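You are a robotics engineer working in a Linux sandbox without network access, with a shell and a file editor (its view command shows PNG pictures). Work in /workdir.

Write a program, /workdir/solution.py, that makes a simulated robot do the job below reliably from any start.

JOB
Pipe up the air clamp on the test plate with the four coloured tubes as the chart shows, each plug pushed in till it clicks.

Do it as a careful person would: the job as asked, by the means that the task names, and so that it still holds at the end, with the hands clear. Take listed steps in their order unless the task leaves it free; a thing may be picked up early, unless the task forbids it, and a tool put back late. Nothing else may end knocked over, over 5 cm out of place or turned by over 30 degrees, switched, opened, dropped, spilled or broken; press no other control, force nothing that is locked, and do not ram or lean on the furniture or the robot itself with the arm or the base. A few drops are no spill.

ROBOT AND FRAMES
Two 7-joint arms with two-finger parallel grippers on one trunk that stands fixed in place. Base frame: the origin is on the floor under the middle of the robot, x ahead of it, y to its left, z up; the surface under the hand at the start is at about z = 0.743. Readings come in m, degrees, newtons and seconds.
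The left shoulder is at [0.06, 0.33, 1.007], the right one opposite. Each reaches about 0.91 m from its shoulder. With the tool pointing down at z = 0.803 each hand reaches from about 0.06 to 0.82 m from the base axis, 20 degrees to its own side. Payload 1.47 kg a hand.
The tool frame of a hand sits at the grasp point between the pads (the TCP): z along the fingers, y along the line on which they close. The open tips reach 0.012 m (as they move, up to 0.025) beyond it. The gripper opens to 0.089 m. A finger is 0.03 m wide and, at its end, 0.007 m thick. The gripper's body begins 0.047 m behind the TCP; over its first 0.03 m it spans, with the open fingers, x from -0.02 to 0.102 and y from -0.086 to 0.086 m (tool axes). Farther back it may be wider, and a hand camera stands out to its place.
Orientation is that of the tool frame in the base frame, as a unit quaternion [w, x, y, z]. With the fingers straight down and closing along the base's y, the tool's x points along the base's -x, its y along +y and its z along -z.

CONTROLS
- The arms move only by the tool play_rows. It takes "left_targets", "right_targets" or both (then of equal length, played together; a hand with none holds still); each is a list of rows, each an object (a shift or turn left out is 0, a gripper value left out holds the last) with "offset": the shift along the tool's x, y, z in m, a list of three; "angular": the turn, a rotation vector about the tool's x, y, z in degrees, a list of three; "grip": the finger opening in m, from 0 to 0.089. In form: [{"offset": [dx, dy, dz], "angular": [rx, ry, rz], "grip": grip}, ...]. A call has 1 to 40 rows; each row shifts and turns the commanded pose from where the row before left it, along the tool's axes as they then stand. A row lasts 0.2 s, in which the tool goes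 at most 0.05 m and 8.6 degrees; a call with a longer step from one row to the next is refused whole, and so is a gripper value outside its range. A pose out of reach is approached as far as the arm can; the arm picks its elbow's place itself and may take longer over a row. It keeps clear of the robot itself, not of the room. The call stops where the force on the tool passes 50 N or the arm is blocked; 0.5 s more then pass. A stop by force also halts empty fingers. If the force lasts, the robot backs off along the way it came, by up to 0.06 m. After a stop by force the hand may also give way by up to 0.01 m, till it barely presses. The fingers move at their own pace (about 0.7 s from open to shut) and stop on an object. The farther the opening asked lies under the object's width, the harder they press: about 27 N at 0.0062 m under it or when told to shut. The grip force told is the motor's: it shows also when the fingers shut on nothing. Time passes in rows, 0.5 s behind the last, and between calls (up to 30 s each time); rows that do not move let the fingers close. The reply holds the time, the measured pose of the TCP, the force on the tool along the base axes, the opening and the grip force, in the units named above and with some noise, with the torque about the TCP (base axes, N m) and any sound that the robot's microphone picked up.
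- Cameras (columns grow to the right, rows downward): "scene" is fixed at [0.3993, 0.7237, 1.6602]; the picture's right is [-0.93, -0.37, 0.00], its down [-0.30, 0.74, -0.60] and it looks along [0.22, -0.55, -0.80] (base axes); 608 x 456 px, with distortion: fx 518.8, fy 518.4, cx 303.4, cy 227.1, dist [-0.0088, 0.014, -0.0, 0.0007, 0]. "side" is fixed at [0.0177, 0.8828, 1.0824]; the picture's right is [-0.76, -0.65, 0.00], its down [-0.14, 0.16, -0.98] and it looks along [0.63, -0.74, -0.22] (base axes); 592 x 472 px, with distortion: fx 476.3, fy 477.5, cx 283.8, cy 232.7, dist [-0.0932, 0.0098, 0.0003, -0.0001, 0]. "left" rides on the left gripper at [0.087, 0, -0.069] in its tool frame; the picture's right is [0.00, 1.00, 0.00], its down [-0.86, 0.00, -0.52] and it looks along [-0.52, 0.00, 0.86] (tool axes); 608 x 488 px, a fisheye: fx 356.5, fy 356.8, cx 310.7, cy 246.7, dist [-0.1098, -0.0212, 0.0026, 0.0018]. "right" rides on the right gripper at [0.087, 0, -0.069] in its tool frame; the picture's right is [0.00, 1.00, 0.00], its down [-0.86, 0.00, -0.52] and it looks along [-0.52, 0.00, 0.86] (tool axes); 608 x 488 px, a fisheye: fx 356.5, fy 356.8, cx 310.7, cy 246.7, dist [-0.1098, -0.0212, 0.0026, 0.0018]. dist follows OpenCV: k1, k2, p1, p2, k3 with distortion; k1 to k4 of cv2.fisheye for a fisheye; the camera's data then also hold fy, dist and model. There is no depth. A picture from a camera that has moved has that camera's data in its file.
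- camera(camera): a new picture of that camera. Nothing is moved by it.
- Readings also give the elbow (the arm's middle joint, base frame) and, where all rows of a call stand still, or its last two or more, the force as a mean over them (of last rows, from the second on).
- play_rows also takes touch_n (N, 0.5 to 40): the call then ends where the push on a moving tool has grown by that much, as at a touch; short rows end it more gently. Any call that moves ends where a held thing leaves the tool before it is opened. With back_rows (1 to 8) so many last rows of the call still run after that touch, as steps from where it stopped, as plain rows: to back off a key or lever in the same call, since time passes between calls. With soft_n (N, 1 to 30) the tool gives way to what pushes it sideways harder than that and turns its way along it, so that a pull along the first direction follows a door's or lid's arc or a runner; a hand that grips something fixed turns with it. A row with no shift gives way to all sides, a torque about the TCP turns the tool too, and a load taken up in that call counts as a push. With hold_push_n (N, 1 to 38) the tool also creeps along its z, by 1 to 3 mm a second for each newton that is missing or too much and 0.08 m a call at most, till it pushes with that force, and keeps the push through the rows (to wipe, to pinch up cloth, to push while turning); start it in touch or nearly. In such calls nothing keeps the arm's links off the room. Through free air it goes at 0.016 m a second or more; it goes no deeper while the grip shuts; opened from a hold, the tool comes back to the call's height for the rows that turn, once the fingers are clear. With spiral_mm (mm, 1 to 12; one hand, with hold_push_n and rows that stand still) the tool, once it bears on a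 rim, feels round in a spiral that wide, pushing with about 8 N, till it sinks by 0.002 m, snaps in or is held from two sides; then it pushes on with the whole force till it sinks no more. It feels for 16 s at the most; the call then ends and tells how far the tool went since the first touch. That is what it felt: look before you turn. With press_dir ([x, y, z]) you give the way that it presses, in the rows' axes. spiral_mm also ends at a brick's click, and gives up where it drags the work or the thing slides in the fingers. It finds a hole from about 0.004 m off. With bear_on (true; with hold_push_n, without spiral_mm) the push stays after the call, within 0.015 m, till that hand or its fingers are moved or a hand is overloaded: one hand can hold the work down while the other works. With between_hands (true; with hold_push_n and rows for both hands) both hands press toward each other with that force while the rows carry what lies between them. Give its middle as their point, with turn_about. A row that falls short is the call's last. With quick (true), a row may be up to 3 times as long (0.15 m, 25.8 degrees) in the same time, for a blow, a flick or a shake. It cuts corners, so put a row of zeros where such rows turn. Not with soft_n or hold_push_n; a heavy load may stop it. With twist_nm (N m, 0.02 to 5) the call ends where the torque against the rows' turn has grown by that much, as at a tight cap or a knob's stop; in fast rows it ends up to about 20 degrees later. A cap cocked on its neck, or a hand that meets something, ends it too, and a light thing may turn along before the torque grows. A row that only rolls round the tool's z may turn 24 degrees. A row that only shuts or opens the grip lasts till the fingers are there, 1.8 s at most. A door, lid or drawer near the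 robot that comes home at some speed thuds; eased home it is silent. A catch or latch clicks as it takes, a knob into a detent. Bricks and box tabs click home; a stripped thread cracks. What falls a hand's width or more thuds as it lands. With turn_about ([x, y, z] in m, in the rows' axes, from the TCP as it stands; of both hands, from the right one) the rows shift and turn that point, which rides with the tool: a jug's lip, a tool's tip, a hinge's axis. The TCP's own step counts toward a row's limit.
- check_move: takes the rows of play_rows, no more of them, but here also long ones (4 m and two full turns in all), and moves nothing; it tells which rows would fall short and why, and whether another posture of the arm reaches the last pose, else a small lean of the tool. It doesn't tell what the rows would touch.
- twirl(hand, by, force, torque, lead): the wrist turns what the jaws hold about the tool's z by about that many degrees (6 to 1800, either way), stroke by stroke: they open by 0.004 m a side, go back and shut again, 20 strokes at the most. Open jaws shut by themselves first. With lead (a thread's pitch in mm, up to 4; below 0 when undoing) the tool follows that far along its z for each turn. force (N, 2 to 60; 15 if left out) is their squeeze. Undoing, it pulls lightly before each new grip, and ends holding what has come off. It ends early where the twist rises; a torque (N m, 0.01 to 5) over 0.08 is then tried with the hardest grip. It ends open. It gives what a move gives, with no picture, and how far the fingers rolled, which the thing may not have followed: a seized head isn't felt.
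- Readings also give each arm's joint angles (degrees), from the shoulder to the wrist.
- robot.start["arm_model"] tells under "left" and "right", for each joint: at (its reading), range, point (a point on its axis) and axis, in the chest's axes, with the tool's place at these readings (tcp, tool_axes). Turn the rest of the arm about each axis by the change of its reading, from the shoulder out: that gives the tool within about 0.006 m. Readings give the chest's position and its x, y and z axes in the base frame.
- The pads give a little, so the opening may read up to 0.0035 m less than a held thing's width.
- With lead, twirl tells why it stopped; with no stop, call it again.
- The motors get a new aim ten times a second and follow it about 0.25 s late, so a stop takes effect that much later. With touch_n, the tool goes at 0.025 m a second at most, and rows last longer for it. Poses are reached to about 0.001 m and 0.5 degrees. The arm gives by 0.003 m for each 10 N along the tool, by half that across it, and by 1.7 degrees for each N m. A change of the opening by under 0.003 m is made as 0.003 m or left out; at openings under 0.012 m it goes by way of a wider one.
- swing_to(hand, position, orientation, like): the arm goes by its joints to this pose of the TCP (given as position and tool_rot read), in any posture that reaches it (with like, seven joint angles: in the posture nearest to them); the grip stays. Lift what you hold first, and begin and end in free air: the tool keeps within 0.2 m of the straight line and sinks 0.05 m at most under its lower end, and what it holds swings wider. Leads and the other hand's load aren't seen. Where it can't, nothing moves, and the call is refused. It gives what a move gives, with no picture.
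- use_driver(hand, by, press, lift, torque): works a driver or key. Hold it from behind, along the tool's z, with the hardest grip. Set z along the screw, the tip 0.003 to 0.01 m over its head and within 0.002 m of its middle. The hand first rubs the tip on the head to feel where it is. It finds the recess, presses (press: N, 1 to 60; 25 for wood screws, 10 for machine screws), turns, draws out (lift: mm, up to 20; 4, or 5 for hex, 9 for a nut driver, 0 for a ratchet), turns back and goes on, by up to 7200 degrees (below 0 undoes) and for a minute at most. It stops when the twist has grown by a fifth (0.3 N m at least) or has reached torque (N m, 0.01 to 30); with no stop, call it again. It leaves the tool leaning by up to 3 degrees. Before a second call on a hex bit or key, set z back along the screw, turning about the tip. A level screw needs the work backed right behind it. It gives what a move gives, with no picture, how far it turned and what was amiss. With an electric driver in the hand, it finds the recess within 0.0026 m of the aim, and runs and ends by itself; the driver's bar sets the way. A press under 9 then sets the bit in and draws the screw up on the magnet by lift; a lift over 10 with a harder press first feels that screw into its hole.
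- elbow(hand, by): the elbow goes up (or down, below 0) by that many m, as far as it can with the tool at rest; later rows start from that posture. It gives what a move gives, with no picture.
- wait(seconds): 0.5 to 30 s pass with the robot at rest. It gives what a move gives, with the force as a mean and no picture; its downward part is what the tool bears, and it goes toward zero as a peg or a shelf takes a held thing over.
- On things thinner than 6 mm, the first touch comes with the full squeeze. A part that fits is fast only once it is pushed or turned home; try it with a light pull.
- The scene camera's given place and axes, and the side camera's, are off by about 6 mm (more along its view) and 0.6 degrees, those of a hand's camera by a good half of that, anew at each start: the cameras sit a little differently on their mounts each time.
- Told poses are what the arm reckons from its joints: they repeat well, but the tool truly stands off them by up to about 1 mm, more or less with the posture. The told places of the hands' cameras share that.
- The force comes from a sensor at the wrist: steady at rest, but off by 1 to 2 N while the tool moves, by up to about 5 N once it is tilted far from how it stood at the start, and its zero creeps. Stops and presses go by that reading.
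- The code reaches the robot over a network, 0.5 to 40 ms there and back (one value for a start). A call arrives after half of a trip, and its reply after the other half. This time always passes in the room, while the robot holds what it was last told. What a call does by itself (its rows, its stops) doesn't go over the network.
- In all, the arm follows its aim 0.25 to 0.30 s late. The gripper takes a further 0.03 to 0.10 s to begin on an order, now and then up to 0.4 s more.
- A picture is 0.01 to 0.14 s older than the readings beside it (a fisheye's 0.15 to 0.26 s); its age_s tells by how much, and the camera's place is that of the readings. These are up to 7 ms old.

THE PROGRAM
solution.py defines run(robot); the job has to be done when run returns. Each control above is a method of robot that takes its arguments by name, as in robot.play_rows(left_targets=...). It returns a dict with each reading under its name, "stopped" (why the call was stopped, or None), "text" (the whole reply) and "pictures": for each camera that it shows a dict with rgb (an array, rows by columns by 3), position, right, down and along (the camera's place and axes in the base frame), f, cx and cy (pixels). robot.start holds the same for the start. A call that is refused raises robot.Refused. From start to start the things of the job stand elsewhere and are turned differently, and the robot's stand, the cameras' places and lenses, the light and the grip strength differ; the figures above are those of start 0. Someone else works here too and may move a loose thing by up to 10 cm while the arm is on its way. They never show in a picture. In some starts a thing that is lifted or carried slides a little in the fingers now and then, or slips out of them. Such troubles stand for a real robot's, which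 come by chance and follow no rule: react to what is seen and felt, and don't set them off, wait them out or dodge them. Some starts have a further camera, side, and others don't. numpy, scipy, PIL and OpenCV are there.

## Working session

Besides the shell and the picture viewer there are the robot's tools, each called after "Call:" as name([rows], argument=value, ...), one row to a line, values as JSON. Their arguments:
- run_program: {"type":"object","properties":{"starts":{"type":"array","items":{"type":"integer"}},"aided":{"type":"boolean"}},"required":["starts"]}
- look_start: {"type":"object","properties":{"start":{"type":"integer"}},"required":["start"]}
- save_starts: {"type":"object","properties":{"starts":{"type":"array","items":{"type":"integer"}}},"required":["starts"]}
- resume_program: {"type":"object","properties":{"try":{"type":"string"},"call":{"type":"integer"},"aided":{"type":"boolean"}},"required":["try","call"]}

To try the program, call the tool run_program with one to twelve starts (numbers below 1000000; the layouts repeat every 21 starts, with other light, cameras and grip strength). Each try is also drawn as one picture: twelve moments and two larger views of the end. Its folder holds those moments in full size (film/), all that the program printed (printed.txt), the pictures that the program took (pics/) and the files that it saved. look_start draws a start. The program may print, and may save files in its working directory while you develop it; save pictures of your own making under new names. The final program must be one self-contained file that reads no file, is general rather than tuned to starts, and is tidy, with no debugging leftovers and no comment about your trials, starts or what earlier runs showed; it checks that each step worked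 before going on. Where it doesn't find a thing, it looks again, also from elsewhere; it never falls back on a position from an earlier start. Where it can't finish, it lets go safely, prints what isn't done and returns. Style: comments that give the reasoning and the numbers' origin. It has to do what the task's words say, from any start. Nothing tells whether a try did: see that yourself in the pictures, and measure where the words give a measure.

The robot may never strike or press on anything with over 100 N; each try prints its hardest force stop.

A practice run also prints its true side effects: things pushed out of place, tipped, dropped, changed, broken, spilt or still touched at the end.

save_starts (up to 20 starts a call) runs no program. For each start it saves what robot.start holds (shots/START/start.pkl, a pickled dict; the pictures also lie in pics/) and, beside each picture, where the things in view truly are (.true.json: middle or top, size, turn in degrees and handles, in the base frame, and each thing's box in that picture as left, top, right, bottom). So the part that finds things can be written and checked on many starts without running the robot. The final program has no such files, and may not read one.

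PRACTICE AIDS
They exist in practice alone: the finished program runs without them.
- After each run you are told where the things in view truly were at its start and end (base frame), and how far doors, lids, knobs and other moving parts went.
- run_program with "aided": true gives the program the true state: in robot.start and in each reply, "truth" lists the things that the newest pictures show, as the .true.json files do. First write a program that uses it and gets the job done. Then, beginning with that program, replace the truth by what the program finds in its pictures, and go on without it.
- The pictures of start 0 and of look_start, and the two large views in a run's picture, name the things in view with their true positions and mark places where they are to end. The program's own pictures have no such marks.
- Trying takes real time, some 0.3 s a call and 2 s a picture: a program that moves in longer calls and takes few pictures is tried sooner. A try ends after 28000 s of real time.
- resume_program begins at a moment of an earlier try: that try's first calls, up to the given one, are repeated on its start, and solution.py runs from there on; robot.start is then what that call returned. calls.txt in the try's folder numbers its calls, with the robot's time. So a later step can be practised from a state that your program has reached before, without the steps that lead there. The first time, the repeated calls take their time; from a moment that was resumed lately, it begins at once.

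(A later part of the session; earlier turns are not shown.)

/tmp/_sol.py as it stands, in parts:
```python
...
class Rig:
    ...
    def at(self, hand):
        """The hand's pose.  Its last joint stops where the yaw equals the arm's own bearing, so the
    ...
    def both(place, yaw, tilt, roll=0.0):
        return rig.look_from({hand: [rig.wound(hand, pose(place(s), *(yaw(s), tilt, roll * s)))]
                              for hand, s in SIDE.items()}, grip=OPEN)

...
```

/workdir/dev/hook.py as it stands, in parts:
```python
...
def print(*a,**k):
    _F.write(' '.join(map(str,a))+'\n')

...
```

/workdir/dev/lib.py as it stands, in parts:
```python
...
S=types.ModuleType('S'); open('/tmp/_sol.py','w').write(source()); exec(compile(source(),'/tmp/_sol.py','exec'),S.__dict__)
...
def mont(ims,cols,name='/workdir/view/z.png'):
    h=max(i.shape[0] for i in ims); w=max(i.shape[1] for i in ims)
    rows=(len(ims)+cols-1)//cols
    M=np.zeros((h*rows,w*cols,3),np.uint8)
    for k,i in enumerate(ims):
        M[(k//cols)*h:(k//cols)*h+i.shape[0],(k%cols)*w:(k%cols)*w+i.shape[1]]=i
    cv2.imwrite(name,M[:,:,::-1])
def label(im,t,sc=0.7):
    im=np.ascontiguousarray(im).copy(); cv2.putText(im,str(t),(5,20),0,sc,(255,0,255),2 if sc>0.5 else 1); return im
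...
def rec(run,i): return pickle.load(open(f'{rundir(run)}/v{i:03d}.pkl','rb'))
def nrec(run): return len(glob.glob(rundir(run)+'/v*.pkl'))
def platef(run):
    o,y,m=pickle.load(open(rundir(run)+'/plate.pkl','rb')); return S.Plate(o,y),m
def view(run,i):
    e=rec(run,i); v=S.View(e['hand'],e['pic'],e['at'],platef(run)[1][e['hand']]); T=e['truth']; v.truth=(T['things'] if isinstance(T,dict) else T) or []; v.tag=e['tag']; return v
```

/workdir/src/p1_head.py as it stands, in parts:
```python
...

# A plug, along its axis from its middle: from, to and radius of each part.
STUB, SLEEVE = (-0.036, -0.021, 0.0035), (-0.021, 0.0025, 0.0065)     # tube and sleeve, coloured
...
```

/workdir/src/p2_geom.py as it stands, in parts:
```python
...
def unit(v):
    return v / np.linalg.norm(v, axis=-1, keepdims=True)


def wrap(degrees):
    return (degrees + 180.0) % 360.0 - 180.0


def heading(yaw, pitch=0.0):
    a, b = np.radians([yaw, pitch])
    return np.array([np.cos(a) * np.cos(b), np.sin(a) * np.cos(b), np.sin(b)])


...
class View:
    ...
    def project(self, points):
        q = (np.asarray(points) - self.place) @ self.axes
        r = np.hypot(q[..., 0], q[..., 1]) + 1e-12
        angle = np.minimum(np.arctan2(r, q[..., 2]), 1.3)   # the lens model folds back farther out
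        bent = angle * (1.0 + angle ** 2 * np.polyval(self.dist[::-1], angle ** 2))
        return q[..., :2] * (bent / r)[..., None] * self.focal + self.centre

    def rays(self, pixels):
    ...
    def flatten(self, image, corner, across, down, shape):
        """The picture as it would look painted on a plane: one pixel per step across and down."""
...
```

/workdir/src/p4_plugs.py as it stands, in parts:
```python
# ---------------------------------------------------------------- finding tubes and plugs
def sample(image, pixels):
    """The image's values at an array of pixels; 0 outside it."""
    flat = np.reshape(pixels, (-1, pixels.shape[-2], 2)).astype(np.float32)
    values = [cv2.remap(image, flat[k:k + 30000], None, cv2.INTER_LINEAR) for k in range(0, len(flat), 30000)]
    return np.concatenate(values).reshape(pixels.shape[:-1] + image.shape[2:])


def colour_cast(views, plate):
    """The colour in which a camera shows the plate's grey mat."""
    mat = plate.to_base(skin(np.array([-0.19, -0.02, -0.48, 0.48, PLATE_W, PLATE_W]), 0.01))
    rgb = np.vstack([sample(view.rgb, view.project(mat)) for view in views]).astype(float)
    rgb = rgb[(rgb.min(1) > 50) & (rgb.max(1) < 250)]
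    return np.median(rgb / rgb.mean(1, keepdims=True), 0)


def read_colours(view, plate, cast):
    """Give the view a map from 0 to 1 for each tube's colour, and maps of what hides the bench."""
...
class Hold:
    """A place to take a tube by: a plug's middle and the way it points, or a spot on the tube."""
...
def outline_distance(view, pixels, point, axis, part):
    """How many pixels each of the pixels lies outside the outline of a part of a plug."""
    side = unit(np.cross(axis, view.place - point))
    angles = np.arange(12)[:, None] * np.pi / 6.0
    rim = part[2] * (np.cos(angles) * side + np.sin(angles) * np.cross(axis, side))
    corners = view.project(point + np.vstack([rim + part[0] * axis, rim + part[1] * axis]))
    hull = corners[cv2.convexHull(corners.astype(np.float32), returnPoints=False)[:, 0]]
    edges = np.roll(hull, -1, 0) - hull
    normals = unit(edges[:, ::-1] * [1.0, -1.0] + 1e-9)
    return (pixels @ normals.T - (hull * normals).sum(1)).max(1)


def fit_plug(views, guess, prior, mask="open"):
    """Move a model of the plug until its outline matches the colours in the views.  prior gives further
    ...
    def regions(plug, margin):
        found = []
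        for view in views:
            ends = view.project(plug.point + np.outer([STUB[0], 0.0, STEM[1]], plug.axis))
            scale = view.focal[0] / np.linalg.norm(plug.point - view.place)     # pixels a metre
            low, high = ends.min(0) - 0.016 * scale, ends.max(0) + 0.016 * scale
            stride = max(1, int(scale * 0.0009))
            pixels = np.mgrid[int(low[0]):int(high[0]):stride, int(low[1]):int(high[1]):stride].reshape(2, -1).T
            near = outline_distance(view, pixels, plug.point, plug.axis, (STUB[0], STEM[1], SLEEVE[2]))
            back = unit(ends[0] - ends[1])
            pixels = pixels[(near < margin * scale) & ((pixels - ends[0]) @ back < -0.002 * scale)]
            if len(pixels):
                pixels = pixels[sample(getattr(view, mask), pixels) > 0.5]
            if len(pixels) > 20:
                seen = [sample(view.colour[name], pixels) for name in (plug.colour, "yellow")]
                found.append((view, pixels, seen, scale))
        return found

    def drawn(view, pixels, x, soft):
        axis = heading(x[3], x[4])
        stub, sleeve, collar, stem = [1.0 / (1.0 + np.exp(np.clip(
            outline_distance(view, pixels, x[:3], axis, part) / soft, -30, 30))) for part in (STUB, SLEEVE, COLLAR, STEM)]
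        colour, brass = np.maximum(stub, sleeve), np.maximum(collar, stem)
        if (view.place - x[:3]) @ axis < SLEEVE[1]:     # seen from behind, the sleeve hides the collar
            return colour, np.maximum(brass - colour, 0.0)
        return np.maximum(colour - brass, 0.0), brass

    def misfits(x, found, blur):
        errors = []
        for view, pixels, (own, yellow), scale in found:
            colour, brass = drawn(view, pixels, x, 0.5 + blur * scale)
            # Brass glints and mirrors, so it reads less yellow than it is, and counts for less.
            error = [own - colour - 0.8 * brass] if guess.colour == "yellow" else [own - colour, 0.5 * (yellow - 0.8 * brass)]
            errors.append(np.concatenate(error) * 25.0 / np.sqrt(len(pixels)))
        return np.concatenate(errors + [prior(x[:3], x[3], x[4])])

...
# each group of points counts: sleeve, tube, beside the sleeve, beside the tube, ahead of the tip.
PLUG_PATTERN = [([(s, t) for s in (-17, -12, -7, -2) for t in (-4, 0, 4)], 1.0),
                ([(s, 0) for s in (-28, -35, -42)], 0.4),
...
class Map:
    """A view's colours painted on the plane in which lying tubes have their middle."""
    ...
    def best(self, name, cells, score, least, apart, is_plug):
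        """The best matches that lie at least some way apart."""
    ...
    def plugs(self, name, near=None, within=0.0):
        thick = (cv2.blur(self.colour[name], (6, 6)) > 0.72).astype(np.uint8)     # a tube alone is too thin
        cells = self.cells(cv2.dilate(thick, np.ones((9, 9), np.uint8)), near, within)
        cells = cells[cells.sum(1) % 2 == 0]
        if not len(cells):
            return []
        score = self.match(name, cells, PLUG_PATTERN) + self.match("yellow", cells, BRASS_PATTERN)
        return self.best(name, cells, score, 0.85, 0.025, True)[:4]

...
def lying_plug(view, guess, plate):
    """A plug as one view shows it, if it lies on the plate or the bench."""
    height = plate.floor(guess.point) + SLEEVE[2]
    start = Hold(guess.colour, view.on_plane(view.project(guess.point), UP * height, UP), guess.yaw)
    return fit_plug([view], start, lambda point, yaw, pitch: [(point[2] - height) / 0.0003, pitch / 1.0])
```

View /workdir/view/z.png

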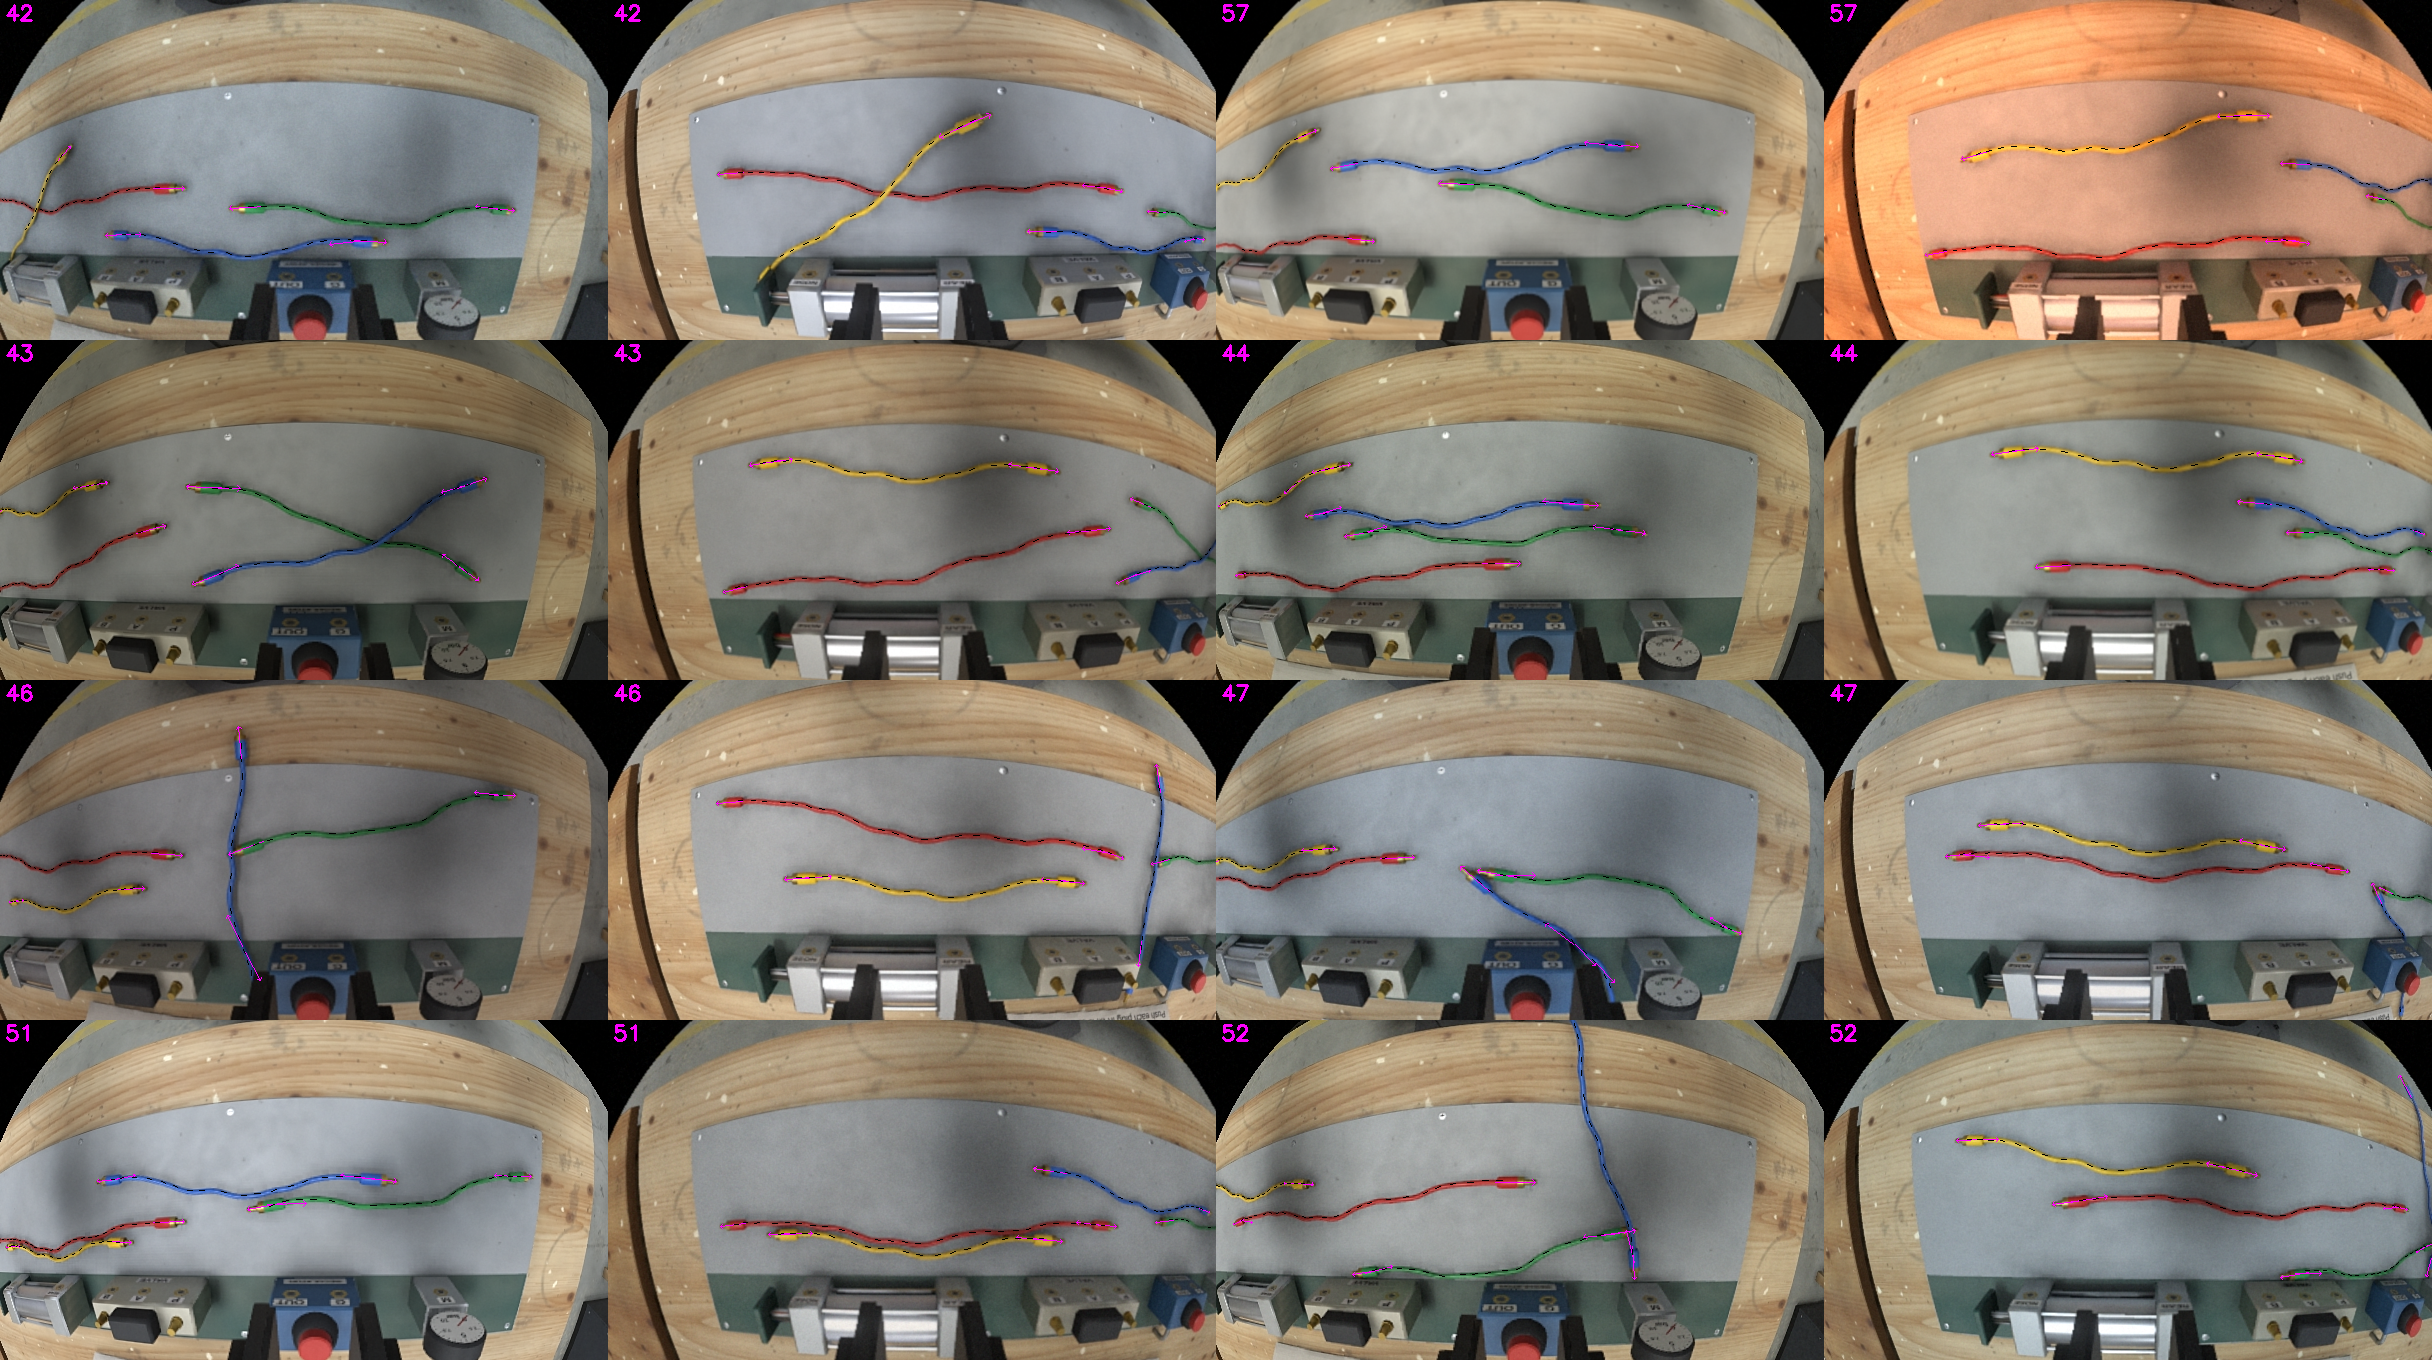

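```bash
cd /workdir/src; python3 - <<'E'
s=open('p4_plugs.py').read()
s=s.replace('''        return self.best(name, cells, score, 0.85, 0.025, True)[:4]''','''        # A plug scores 1.1 to 1.5, a bare tube end under 1; for yellow the brass points add 0.2 to both.
        return self.best(name, cells, score, 1.22 if name == "yellow" else 1.04, 0.04, True)[:3]''')
s+='''

def crossing(views, pixels):
    """The point that lies nearest to the rays through one pixel of each view."""
    across = [np.eye(3) - np.outer(d, d) for d in (view.rays(pixel) for view, pixel in zip(views, pixels))]
    return np.linalg.solve(sum(across), sum(a @ view.place for a, view in zip(across, views)))


def plug_from(views, guesses, plate):
    """A plug as two views show it.  It may be off the bench: on a tube, or past the bench's edge."""
    point = crossing(views, [view.project(guess.point) for view, guess in zip(views, guesses)])
    start = Hold(guesses[-1].colour, point, guesses[-1].yaw)
    return fit_plug(views, start, lambda point, yaw, pitch: [pitch / 30.0])
'''
open('p4_plugs.py','w').write(s)
E
cd ../dev; cat >> lib.py <<'E'
def overlay(v,p,k=4,half=0.04):
    c=v.project(p.point); n=int(half*v.focal[0]/np.linalg.norm(p.point-v.place)); k=150/n
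    M=np.array([[k,0,150-k*c[0]],[0,k,150-k*c[1]]]); im=cv2.warpAffine(v.rgb,M,(300,300),flags=cv2.INTER_CUBIC)
    px=(np.mgrid[0:300,0:300][::-1].reshape(2,-1).T-150)/k+c
    for part in (S.STUB,S.SLEEVE,S.COLLAR,S.STEM):
        d=S.outline_distance(v,px,p.point,p.axis,part).reshape(300,300); im[abs(d)*k<0.5]=(255,0,255)
    return im
E
cat > u5.py <<'E'
from lib import *
import time
runs=[42,57,44,46,47,51,52,56,58,59,62,50,53]
ims=[];E=[]
for r in runs:
    pl,m=platef(r)
    for h in S.HANDS:
        V=[view(r,i) for i in range(10,nrec(r)) if rec(r,i)['hand']==h]
        if len(V)<2: continue
        cast=S.colour_cast([view(r,8+(h=='right'))],pl)
        for v in V: S.read_colours(v,pl,cast)
        T=min((x for v in V+[view(r,8),view(r,9)] for x in v.truth if 'plug' in x['name']),key=lambda x:np.linalg.norm(np.array(x['centre'])-V[1].at[:3])); c=T['name'].split()[0]; P=np.array(T['centre'])
        t=time.time(); G=[S.Map(v,pl).plugs(c,P,0.05) for v in V]
        if not all(G): print(r,h,c,'none',G); continue
        p=S.plug_from(V,[g[0] for g in G],pl); e=p.point-P; q=S.lying_plug(V[1],G[1][0],pl); f=q.point-P; side=S.heading(p.yaw+90)
        E.append([e@p.axis*1e3,e@side*1e3,e[2]*1e3,p.pitch,f@p.axis*1e3,f@side*1e3])
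        print(r,h[0],c[0],np.round(E[-1],1),f'{G[0][0].quality:.2f} {G[1][0].quality:.2f} q{p.quality:.2f} dyaw {S.wrap(p.yaw-q.yaw):.1f} {time.time()-t:.1f}s')
        ims+=[label(overlay(v,p),r,0.5) for v in V]
print(np.mean(E,0),np.std(E,0))
mont(ims[:24],8)
E
python3 u5.py
```

```text
42 l g [-0.7 -0.9  0.  -1.1  0.2 -0.8] 1.56 1.48 q0.77 dyaw -0.4 0.3s
42 r r [-1.6 -1.   0.6 -4.3 -0.  -1.2] 1.44 1.45 q0.74 dyaw 0.6 0.2s
57 l g [ -1.3   0.    0.  -12.3  -1.6   0.4] 1.39 1.48 q0.72 dyaw -1.4 0.3s
57 r y [ 0.9 -0.3 -0.7 -7.2  0.  -0.5] 1.52 1.72 q0.69 dyaw 0.6 0.2s
44 l g [-0.3  1.3 -0.7 -4.3  0.1  1.6] 1.53 1.53 q0.79 dyaw -0.9 0.3s
44 r y [-0.   1.5 -1.9 -7.9 -0.1  1.4] 1.56 1.72 q0.74 dyaw 0.4 0.2s
46 l g [-1.3 -0.2 -0.3 -1.4 -1.4 -0.2] 1.48 1.46 q0.77 dyaw -0.2 0.4s
46 r y [ 0.1  1.   0.1 -7.7  0.5  0.8] 1.56 1.73 q0.74 dyaw 0.9 0.2s
47 l b [ 1.  -2.7 -0.5  9.2  1.7 -2.3] 1.37 1.49 q0.82 dyaw -1.3 0.3s
47 r y [ 1.5  0.5 -3.  -9.6  1.   0.4] 1.53 1.65 q0.73 dyaw 0.8 0.4s
51 l b [-0.6 -1.1 -0.8 -4.4 -0.8 -1. ] 1.48 1.53 q0.80 dyaw 0.1 0.3s
51 r y [ -0.1   0.5  -1.9 -12.8  -0.2   0.3] 1.58 1.71 q0.75 dyaw 1.3 0.4s
52 l b [  0.9  -0.7  -0.6 -23.3 -15.9   0.1] 1.50 1.36 q0.84 dyaw 0.2 0.3s
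52 r y [ 1.2  0.7 -1.4 -9.7  1.   0.5] 1.58 1.72 q0.75 dyaw 1.3 0.4s
56 l b [-0.2 -1.9 -1.  -2.6  0.3 -1.7] 1.38 1.51 q0.77 dyaw -0.4 0.2s
56 r y [  0.4  -0.3  -3.  -10.1  -0.5  -0.6] 1.54 1.68 q0.73 dyaw 1.2 0.2s
58 l b [-2.6 -1.8 -0.2 -6.3 -2.2 -1.6] 1.43 1.52 q0.77 dyaw -1.1 0.3s
58 r r [-0.4  0.7  0.6  2.9  0.7  0.7] 1.36 1.53 q0.73 dyaw 0.0 0.3s
59 l g [ -2.6  -0.7   0.3 -10.1  -1.9  -0.4] 1.50 1.54 q0.73 dyaw -1.3 0.2s
59 r y [  0.3  -0.1  -1.6 -10.   -1.   -0.3] 1.55 1.71 q0.75 dyaw 1.2 0.4s
62 l b [ 0.8  0.9 -0.5 -2.   0.8  1. ] 1.43 1.51 q0.78 dyaw -0.3 0.3s
62 r r [-1.   0.2  1.8  2.3  1.3  0.2] 1.37 1.44 q0.72 dyaw -0.1 0.3s
50 l b [-2.3 -0.8 -0.7 -8.  -2.2 -0.5] 1.41 1.42 q0.75 dyaw -1.1 0.2s
50 r y [ 1.6  1.6 -3.  -8.6 -0.5  1.4] 1.59 1.73 q0.76 dyaw 0.7 0.5s
53 l g [-1.4  0.   0.9  2.5 -0.7 -0.1] 1.50 1.56 q0.77 dyaw 0.1 0.3s
53 r y [ 0.4  1.2 -0.9 -8.1  0.1  1.1] 1.59 1.69 q0.75 dyaw 0.7 0.4s
[-0.2817 -0.0777 -0.7074 -5.9627 -0.8168 -0.0515] [1.1882 1.0728 1.1749 6.2631 3.1802 0.9959]
```

View /workdir/view/z.png

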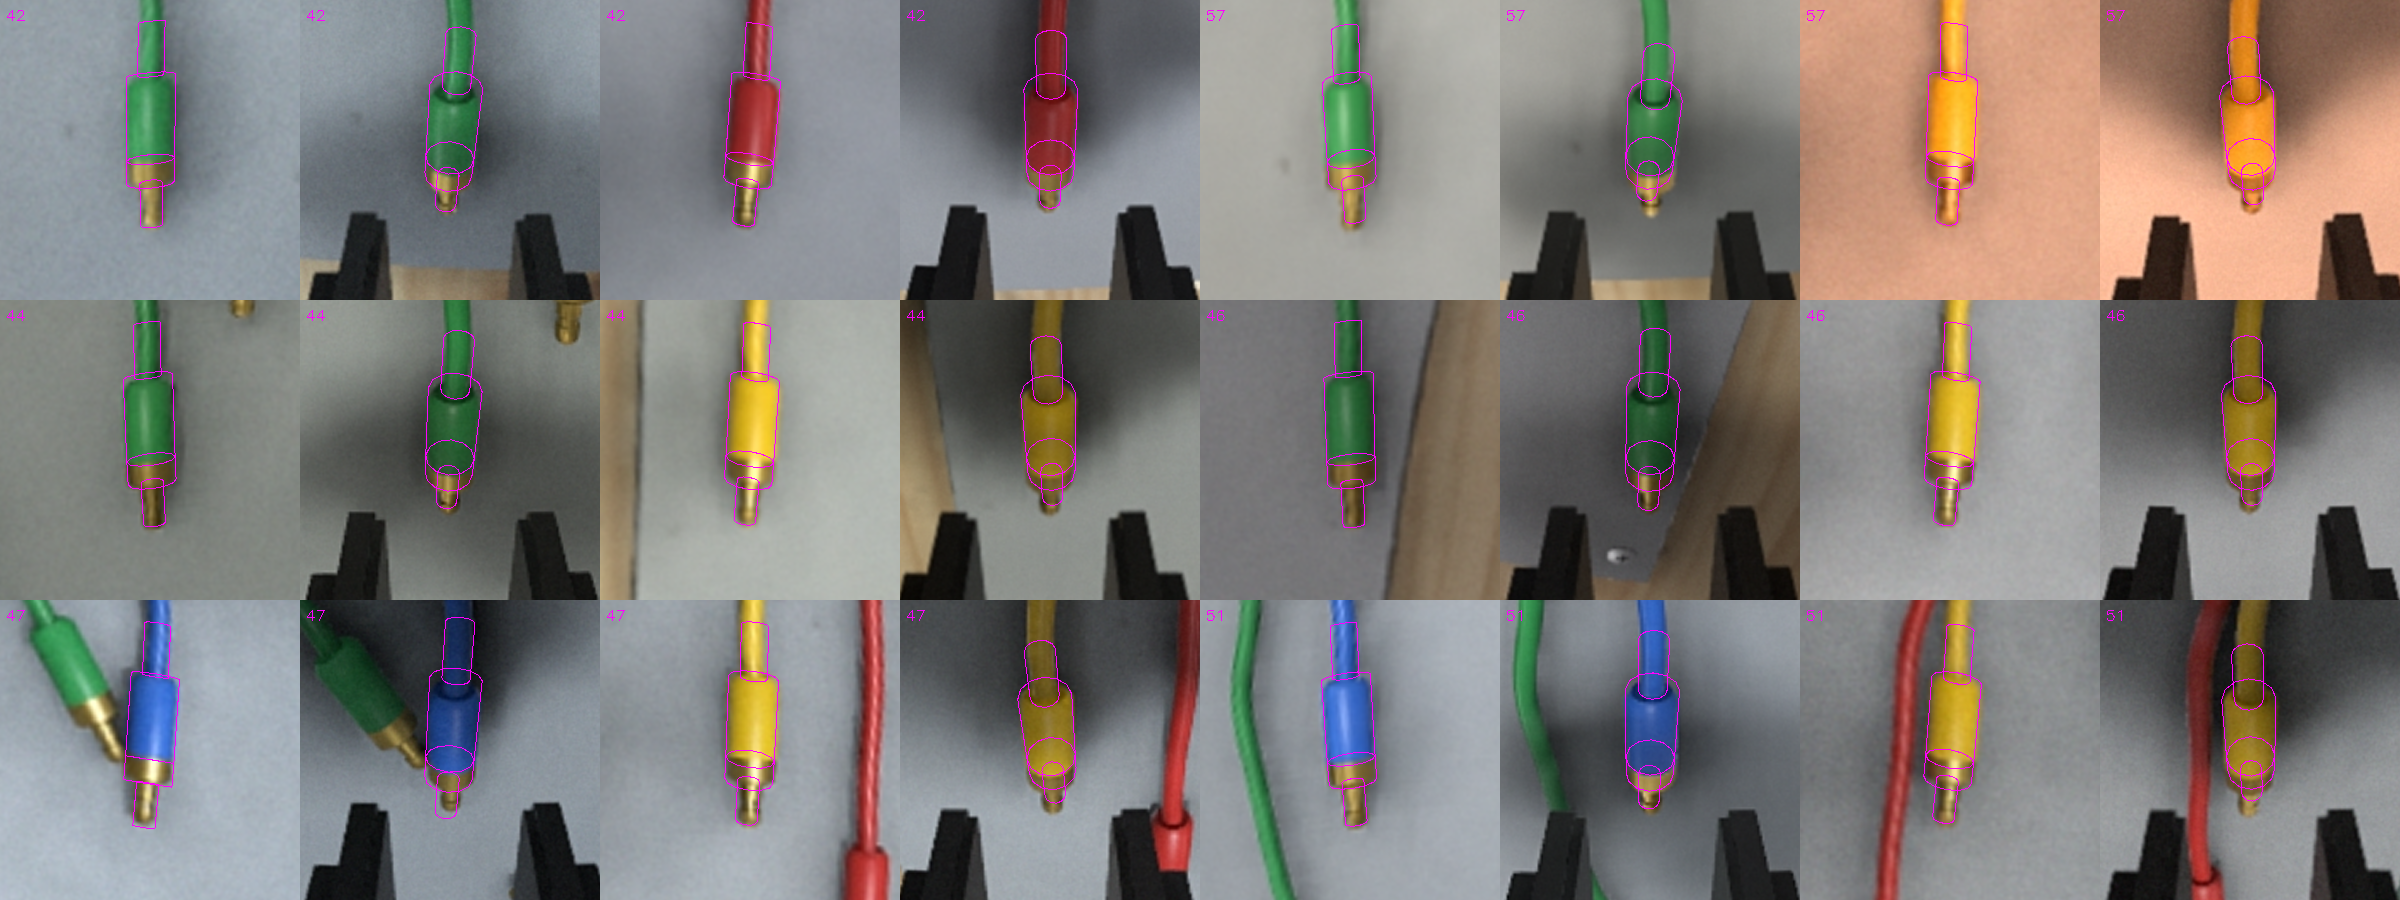

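```bash
cd /workdir/dev; cat > u6.py <<'E'
from lib import *
ims=[]
for r,i,c in ((42,2,'green'),(42,2,'red'),(44,2,'blue'),(44,3,'yellow'),(46,3,'yellow'),(58,3,'yellow')):
    pl,m=platef(r); v=view(r,i); S.read_colours(v,pl,S.colour_cast([v],pl))
    G=S.Map(v,pl).plugs(c)
    if not G: continue
    g=min(G,key=lambda g:abs((g.point-v.place)@g.axis)); p=S.lying_plug(v,g,pl)
    side=S.unit(np.cross(p.axis,p.point-v.place)); st=0.0001
    print(c,np.degrees(np.arcsin(S.unit(p.point-v.place)@p.axis)),np.linalg.norm(p.point-v.place))
    f=lambda im:v.flatten(im,p.point-0.036*p.axis-0.011*side,p.axis*st,side*st,(220,620))
    a=f(v.rgb); b=(np.dstack([f(v.colour[c]),f(v.colour[c]),f(v.colour['yellow'])])*255).astype(np.uint8)
    for im in (a,b):
        for s in range(-35,26,5):
            for t in (-6.5,-3.5,0,3.5,6.5): cv2.circle(im,(int(360+s*10),int(110+t*10)),2 if s else 4,(255,0,255),-1)
    ims+=[a,b]
mont(ims,2)
E
python3 u6.py
```

```text
green 7.098386991329934 0.23265266343470303
red -29.139784828696726 0.24397607634446392
blue -9.789031752572518 0.22434383826499799
yellow 37.498357984304135 0.2011699135450226
yellow -9.626086409763092 0.2346082186008266
yellow 2.448810393677161 0.15631131949206797
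```

View /workdir/view/z.png

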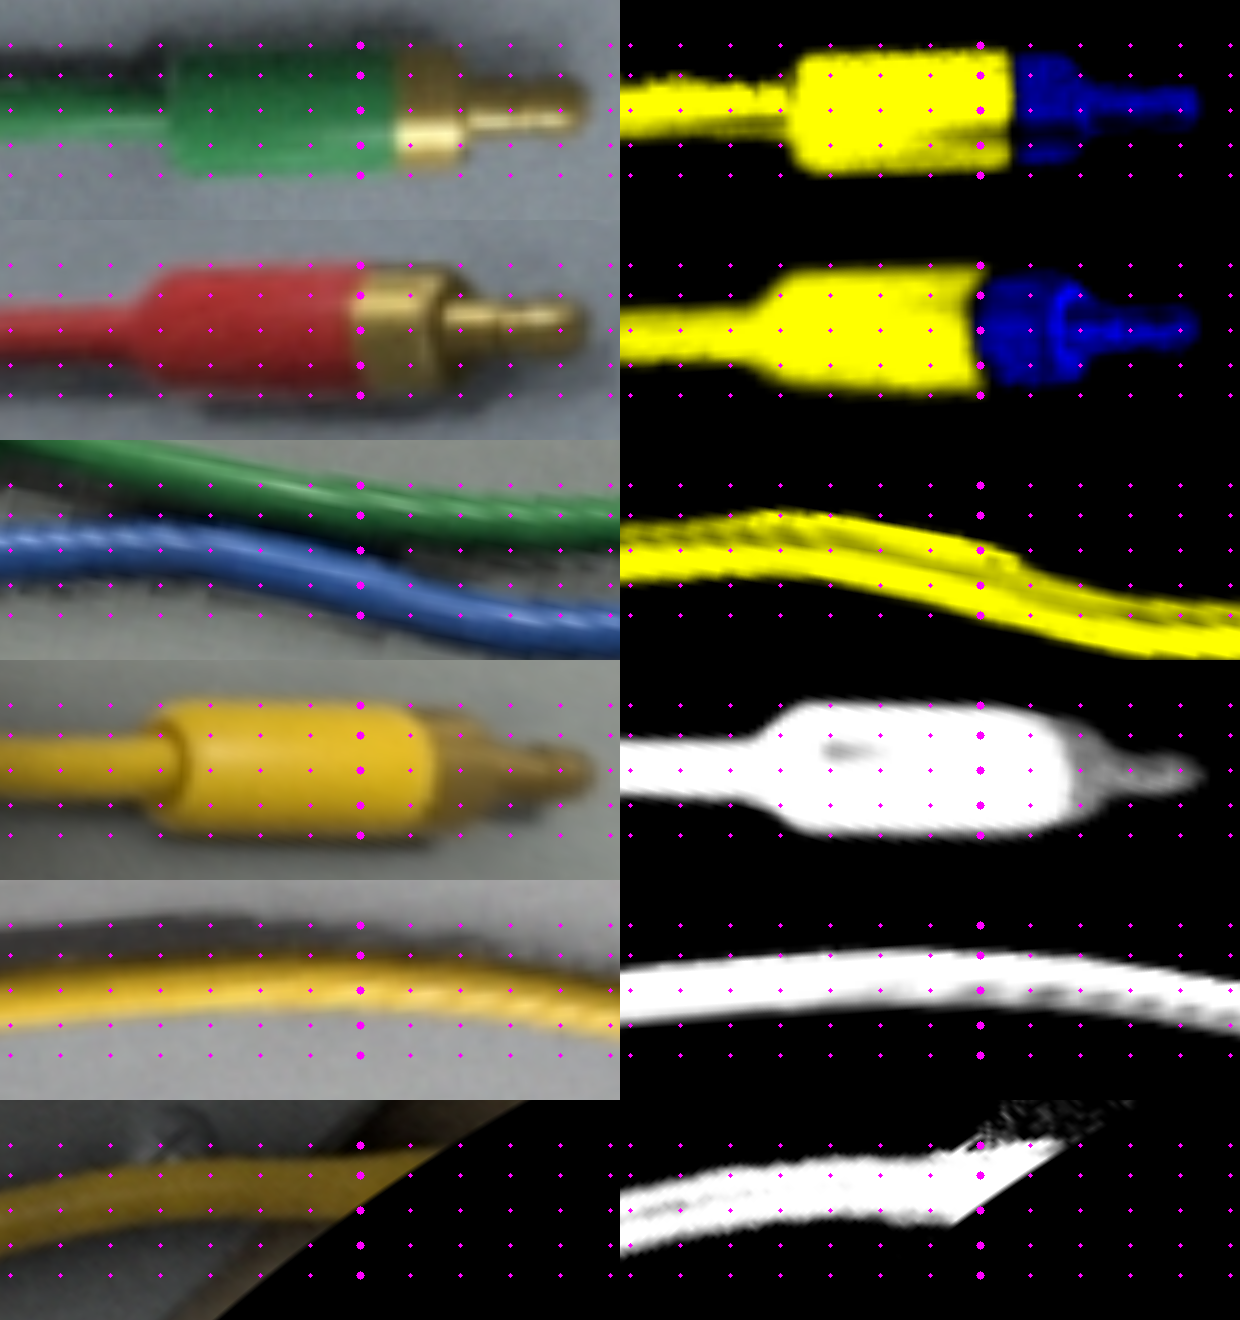

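```bash
cd /workdir/src; python3 - <<'E'
s=open('p1_head.py').read()
a=s.index("# A plug, along"); b=s.index("SPAN =")
s=s[:a]+'''# A plug's parts as rings: distance along its axis from its middle, and radius.
TUBE_R, PLUG_R, COLLAR_FACE, TIP = 0.003, 0.0062, 0.009, 0.021
STUB = ((-0.031, TUBE_R), (-0.020, TUBE_R))                           # the tube's end and the sleeve
SLEEVE = ((-0.020, 0.005), (-0.0185, PLUG_R), (0.002, PLUG_R))        # have the tube's colour,
COLLAR = ((0.002, 0.0056), (COLLAR_FACE, 0.0056))                     # collar and stem are brass
STEM = ((COLLAR_FACE, 0.0026), (0.0195, 0.0026), (TIP, 0.0015))
'''+s[b:]
open('p1_head.py','w').write(s)
s=open('p4_plugs.py').read()
s=s.replace('''    rim = part[2] * (np.cos(angles) * side + np.sin(angles) * np.cross(axis, side))
    corners = view.project(point + np.vstack([rim + part[0] * axis, rim + part[1] * axis]))''','''    rim = np.cos(angles) * side + np.sin(angles) * np.cross(axis, side)
    corners = view.project(point + np.vstack([along * axis + radius * rim for along, radius in part]))''')
s=s.replace("np.outer([STUB[0], 0.0, STEM[1]], plug.axis)","np.outer([STUB[0][0], 0.0, TIP], plug.axis)")
s=s.replace("(STUB[0], STEM[1], SLEEVE[2]))","((STUB[0][0], PLUG_R), (TIP, PLUG_R)))")
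s=s.replace("@ axis < SLEEVE[1]:","@ axis < 0.0:")
s=s.replace("0.8 * brass","BRASS * brass").replace("+ SLEEVE[2]","+ PLUG_R")
s=s.replace('''def sample(''','''BRASS = 0.55            # brass glints and mirrors, so it reads only this much in the yellow map


def sample(''',1).replace("            # Brass glints and mirrors, so it reads less yellow than it is, and counts for less.\n","")
s=s.replace("0.5 * (yellow - BRASS * brass)","yellow - BRASS * brass")
s=s.replace("(-17, -12, -7, -2) for t in (-4, 0, 4)","(-16, -11, -6, -1) for t in (-4, 4)")
open('p4_plugs.py','w').write(s)
E
cd ../dev; python3 u5.py | awk '{printf "%s;  ", $0} NR%2==0{print ""}'
```

```text
42 l g [-0.7 -0.8  1.  -0.8  0.9 -0.8] 1.56 1.45 q0.84 dyaw -0.1 0.3s;  42 r r [-1.8 -1.2  1.6 -1.8  0.2 -1.3] 1.50 1.49 q0.84 dyaw 0.5 0.2s;  
57 l g [-1.4  0.2  1.5 -4.7 -0.5  0.5] 1.51 1.50 q0.81 dyaw -0.3 0.3s;  57 r y [-0.  -0.5  1.3 -0.5  0.4 -0.5] 1.52 1.75 q0.79 dyaw 0.2 0.2s;  
44 l g [-0.4  1.5  0.4 -1.7  0.7  1.6] 1.56 1.58 q0.86 dyaw -0.3 0.3s;  44 r y [-1.1  1.3  0.3 -0.6 -0.1  1.3] 1.58 1.73 q0.84 dyaw 0.1 0.2s;  
46 l g [-1.5 -0.   0.8 -0.3 -0.6 -0.1] 1.55 1.50 q0.85 dyaw 0.0 0.3s;  46 r y [-0.6  0.9  2.  -1.   0.9  0.8] 1.59 1.75 q0.84 dyaw 0.2 0.2s;  
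47 l b [ 0.8 -2.7 -0.1  4.2  2.  -2.2] 1.39 1.56 q0.82 dyaw -0.9 0.2s;  47 r y [ 0.1  0.4 -0.7 -0.4  0.7  0.4] 1.55 1.68 q0.83 dyaw 0.1 0.3s;  
51 l b [-0.9 -0.9  0.4 -0.6 -0.4 -0.9] 1.59 1.53 q0.87 dyaw 0.1 0.3s;  51 r y [-1.4  0.2  0.8 -1.4 -0.3  0.3] 1.60 1.72 q0.86 dyaw 0.2 0.3s;  
52 l b [  0.   -0.9   0.7 -17.5 -13.8  -0.1] 1.51 1.34 q0.91 dyaw -2.0 0.2s;  52 r y [ 0.1  0.5  0.9 -0.6  1.   0.5] 1.59 1.74 q0.84 dyaw 0.1 0.3s;  
56 l b [-0.4 -1.7  0.1 -0.9  0.7 -1.7] 1.45 1.50 q0.85 dyaw 0.1 0.2s;  56 r y [-0.9 -0.5 -0.7 -1.3 -0.2 -0.6] 1.55 1.70 q0.84 dyaw 0.2 0.2s;  
58 l b [-2.8 -1.6  1.  -2.  -1.7 -1.6] 1.52 1.50 q0.86 dyaw -0.0 0.3s;  58 r r [-0.5  0.6  1.2  0.5  1.   0.6] 1.42 1.56 q0.81 dyaw 0.4 0.3s;  
59 l g [-2.6 -0.5  1.5 -3.  -1.  -0.4] 1.52 1.54 q0.83 dyaw -0.5 0.2s;  59 r y [-1.  -0.3  0.5 -1.4 -0.8 -0.3] 1.57 1.72 q0.86 dyaw 0.2 0.3s;  
62 l b [0.6 1.1 0.6 0.1 1.2 1. ] 1.45 1.52 q0.86 dyaw -0.1 0.3s;  62 r r [-1.3  0.1  2.5 -0.2  1.5  0.2] 1.42 1.52 q0.80 dyaw 0.1 0.3s;  
50 l b [-2.6 -0.6  0.6 -2.3 -1.8 -0.6] 1.45 1.41 q0.85 dyaw -0.3 0.2s;  50 r y [ 0.3  1.3 -0.8 -0.7 -0.1  1.4] 1.62 1.75 q0.88 dyaw 0.1 0.3s;  
53 l g [-1.5  0.1  1.7  0.2 -0.1  0. ] 1.54 1.58 q0.84 dyaw -0.0 0.2s;  53 r y [-0.5  1.   1.2 -0.3  0.1  1.1] 1.62 1.71 q0.84 dyaw 0.1 0.3s;  
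[-0.8473 -0.1132  0.7783 -1.4977 -0.3842 -0.0548] [0.9351 1.0023 0.7922 3.5151 2.8341 0.9683];  
```

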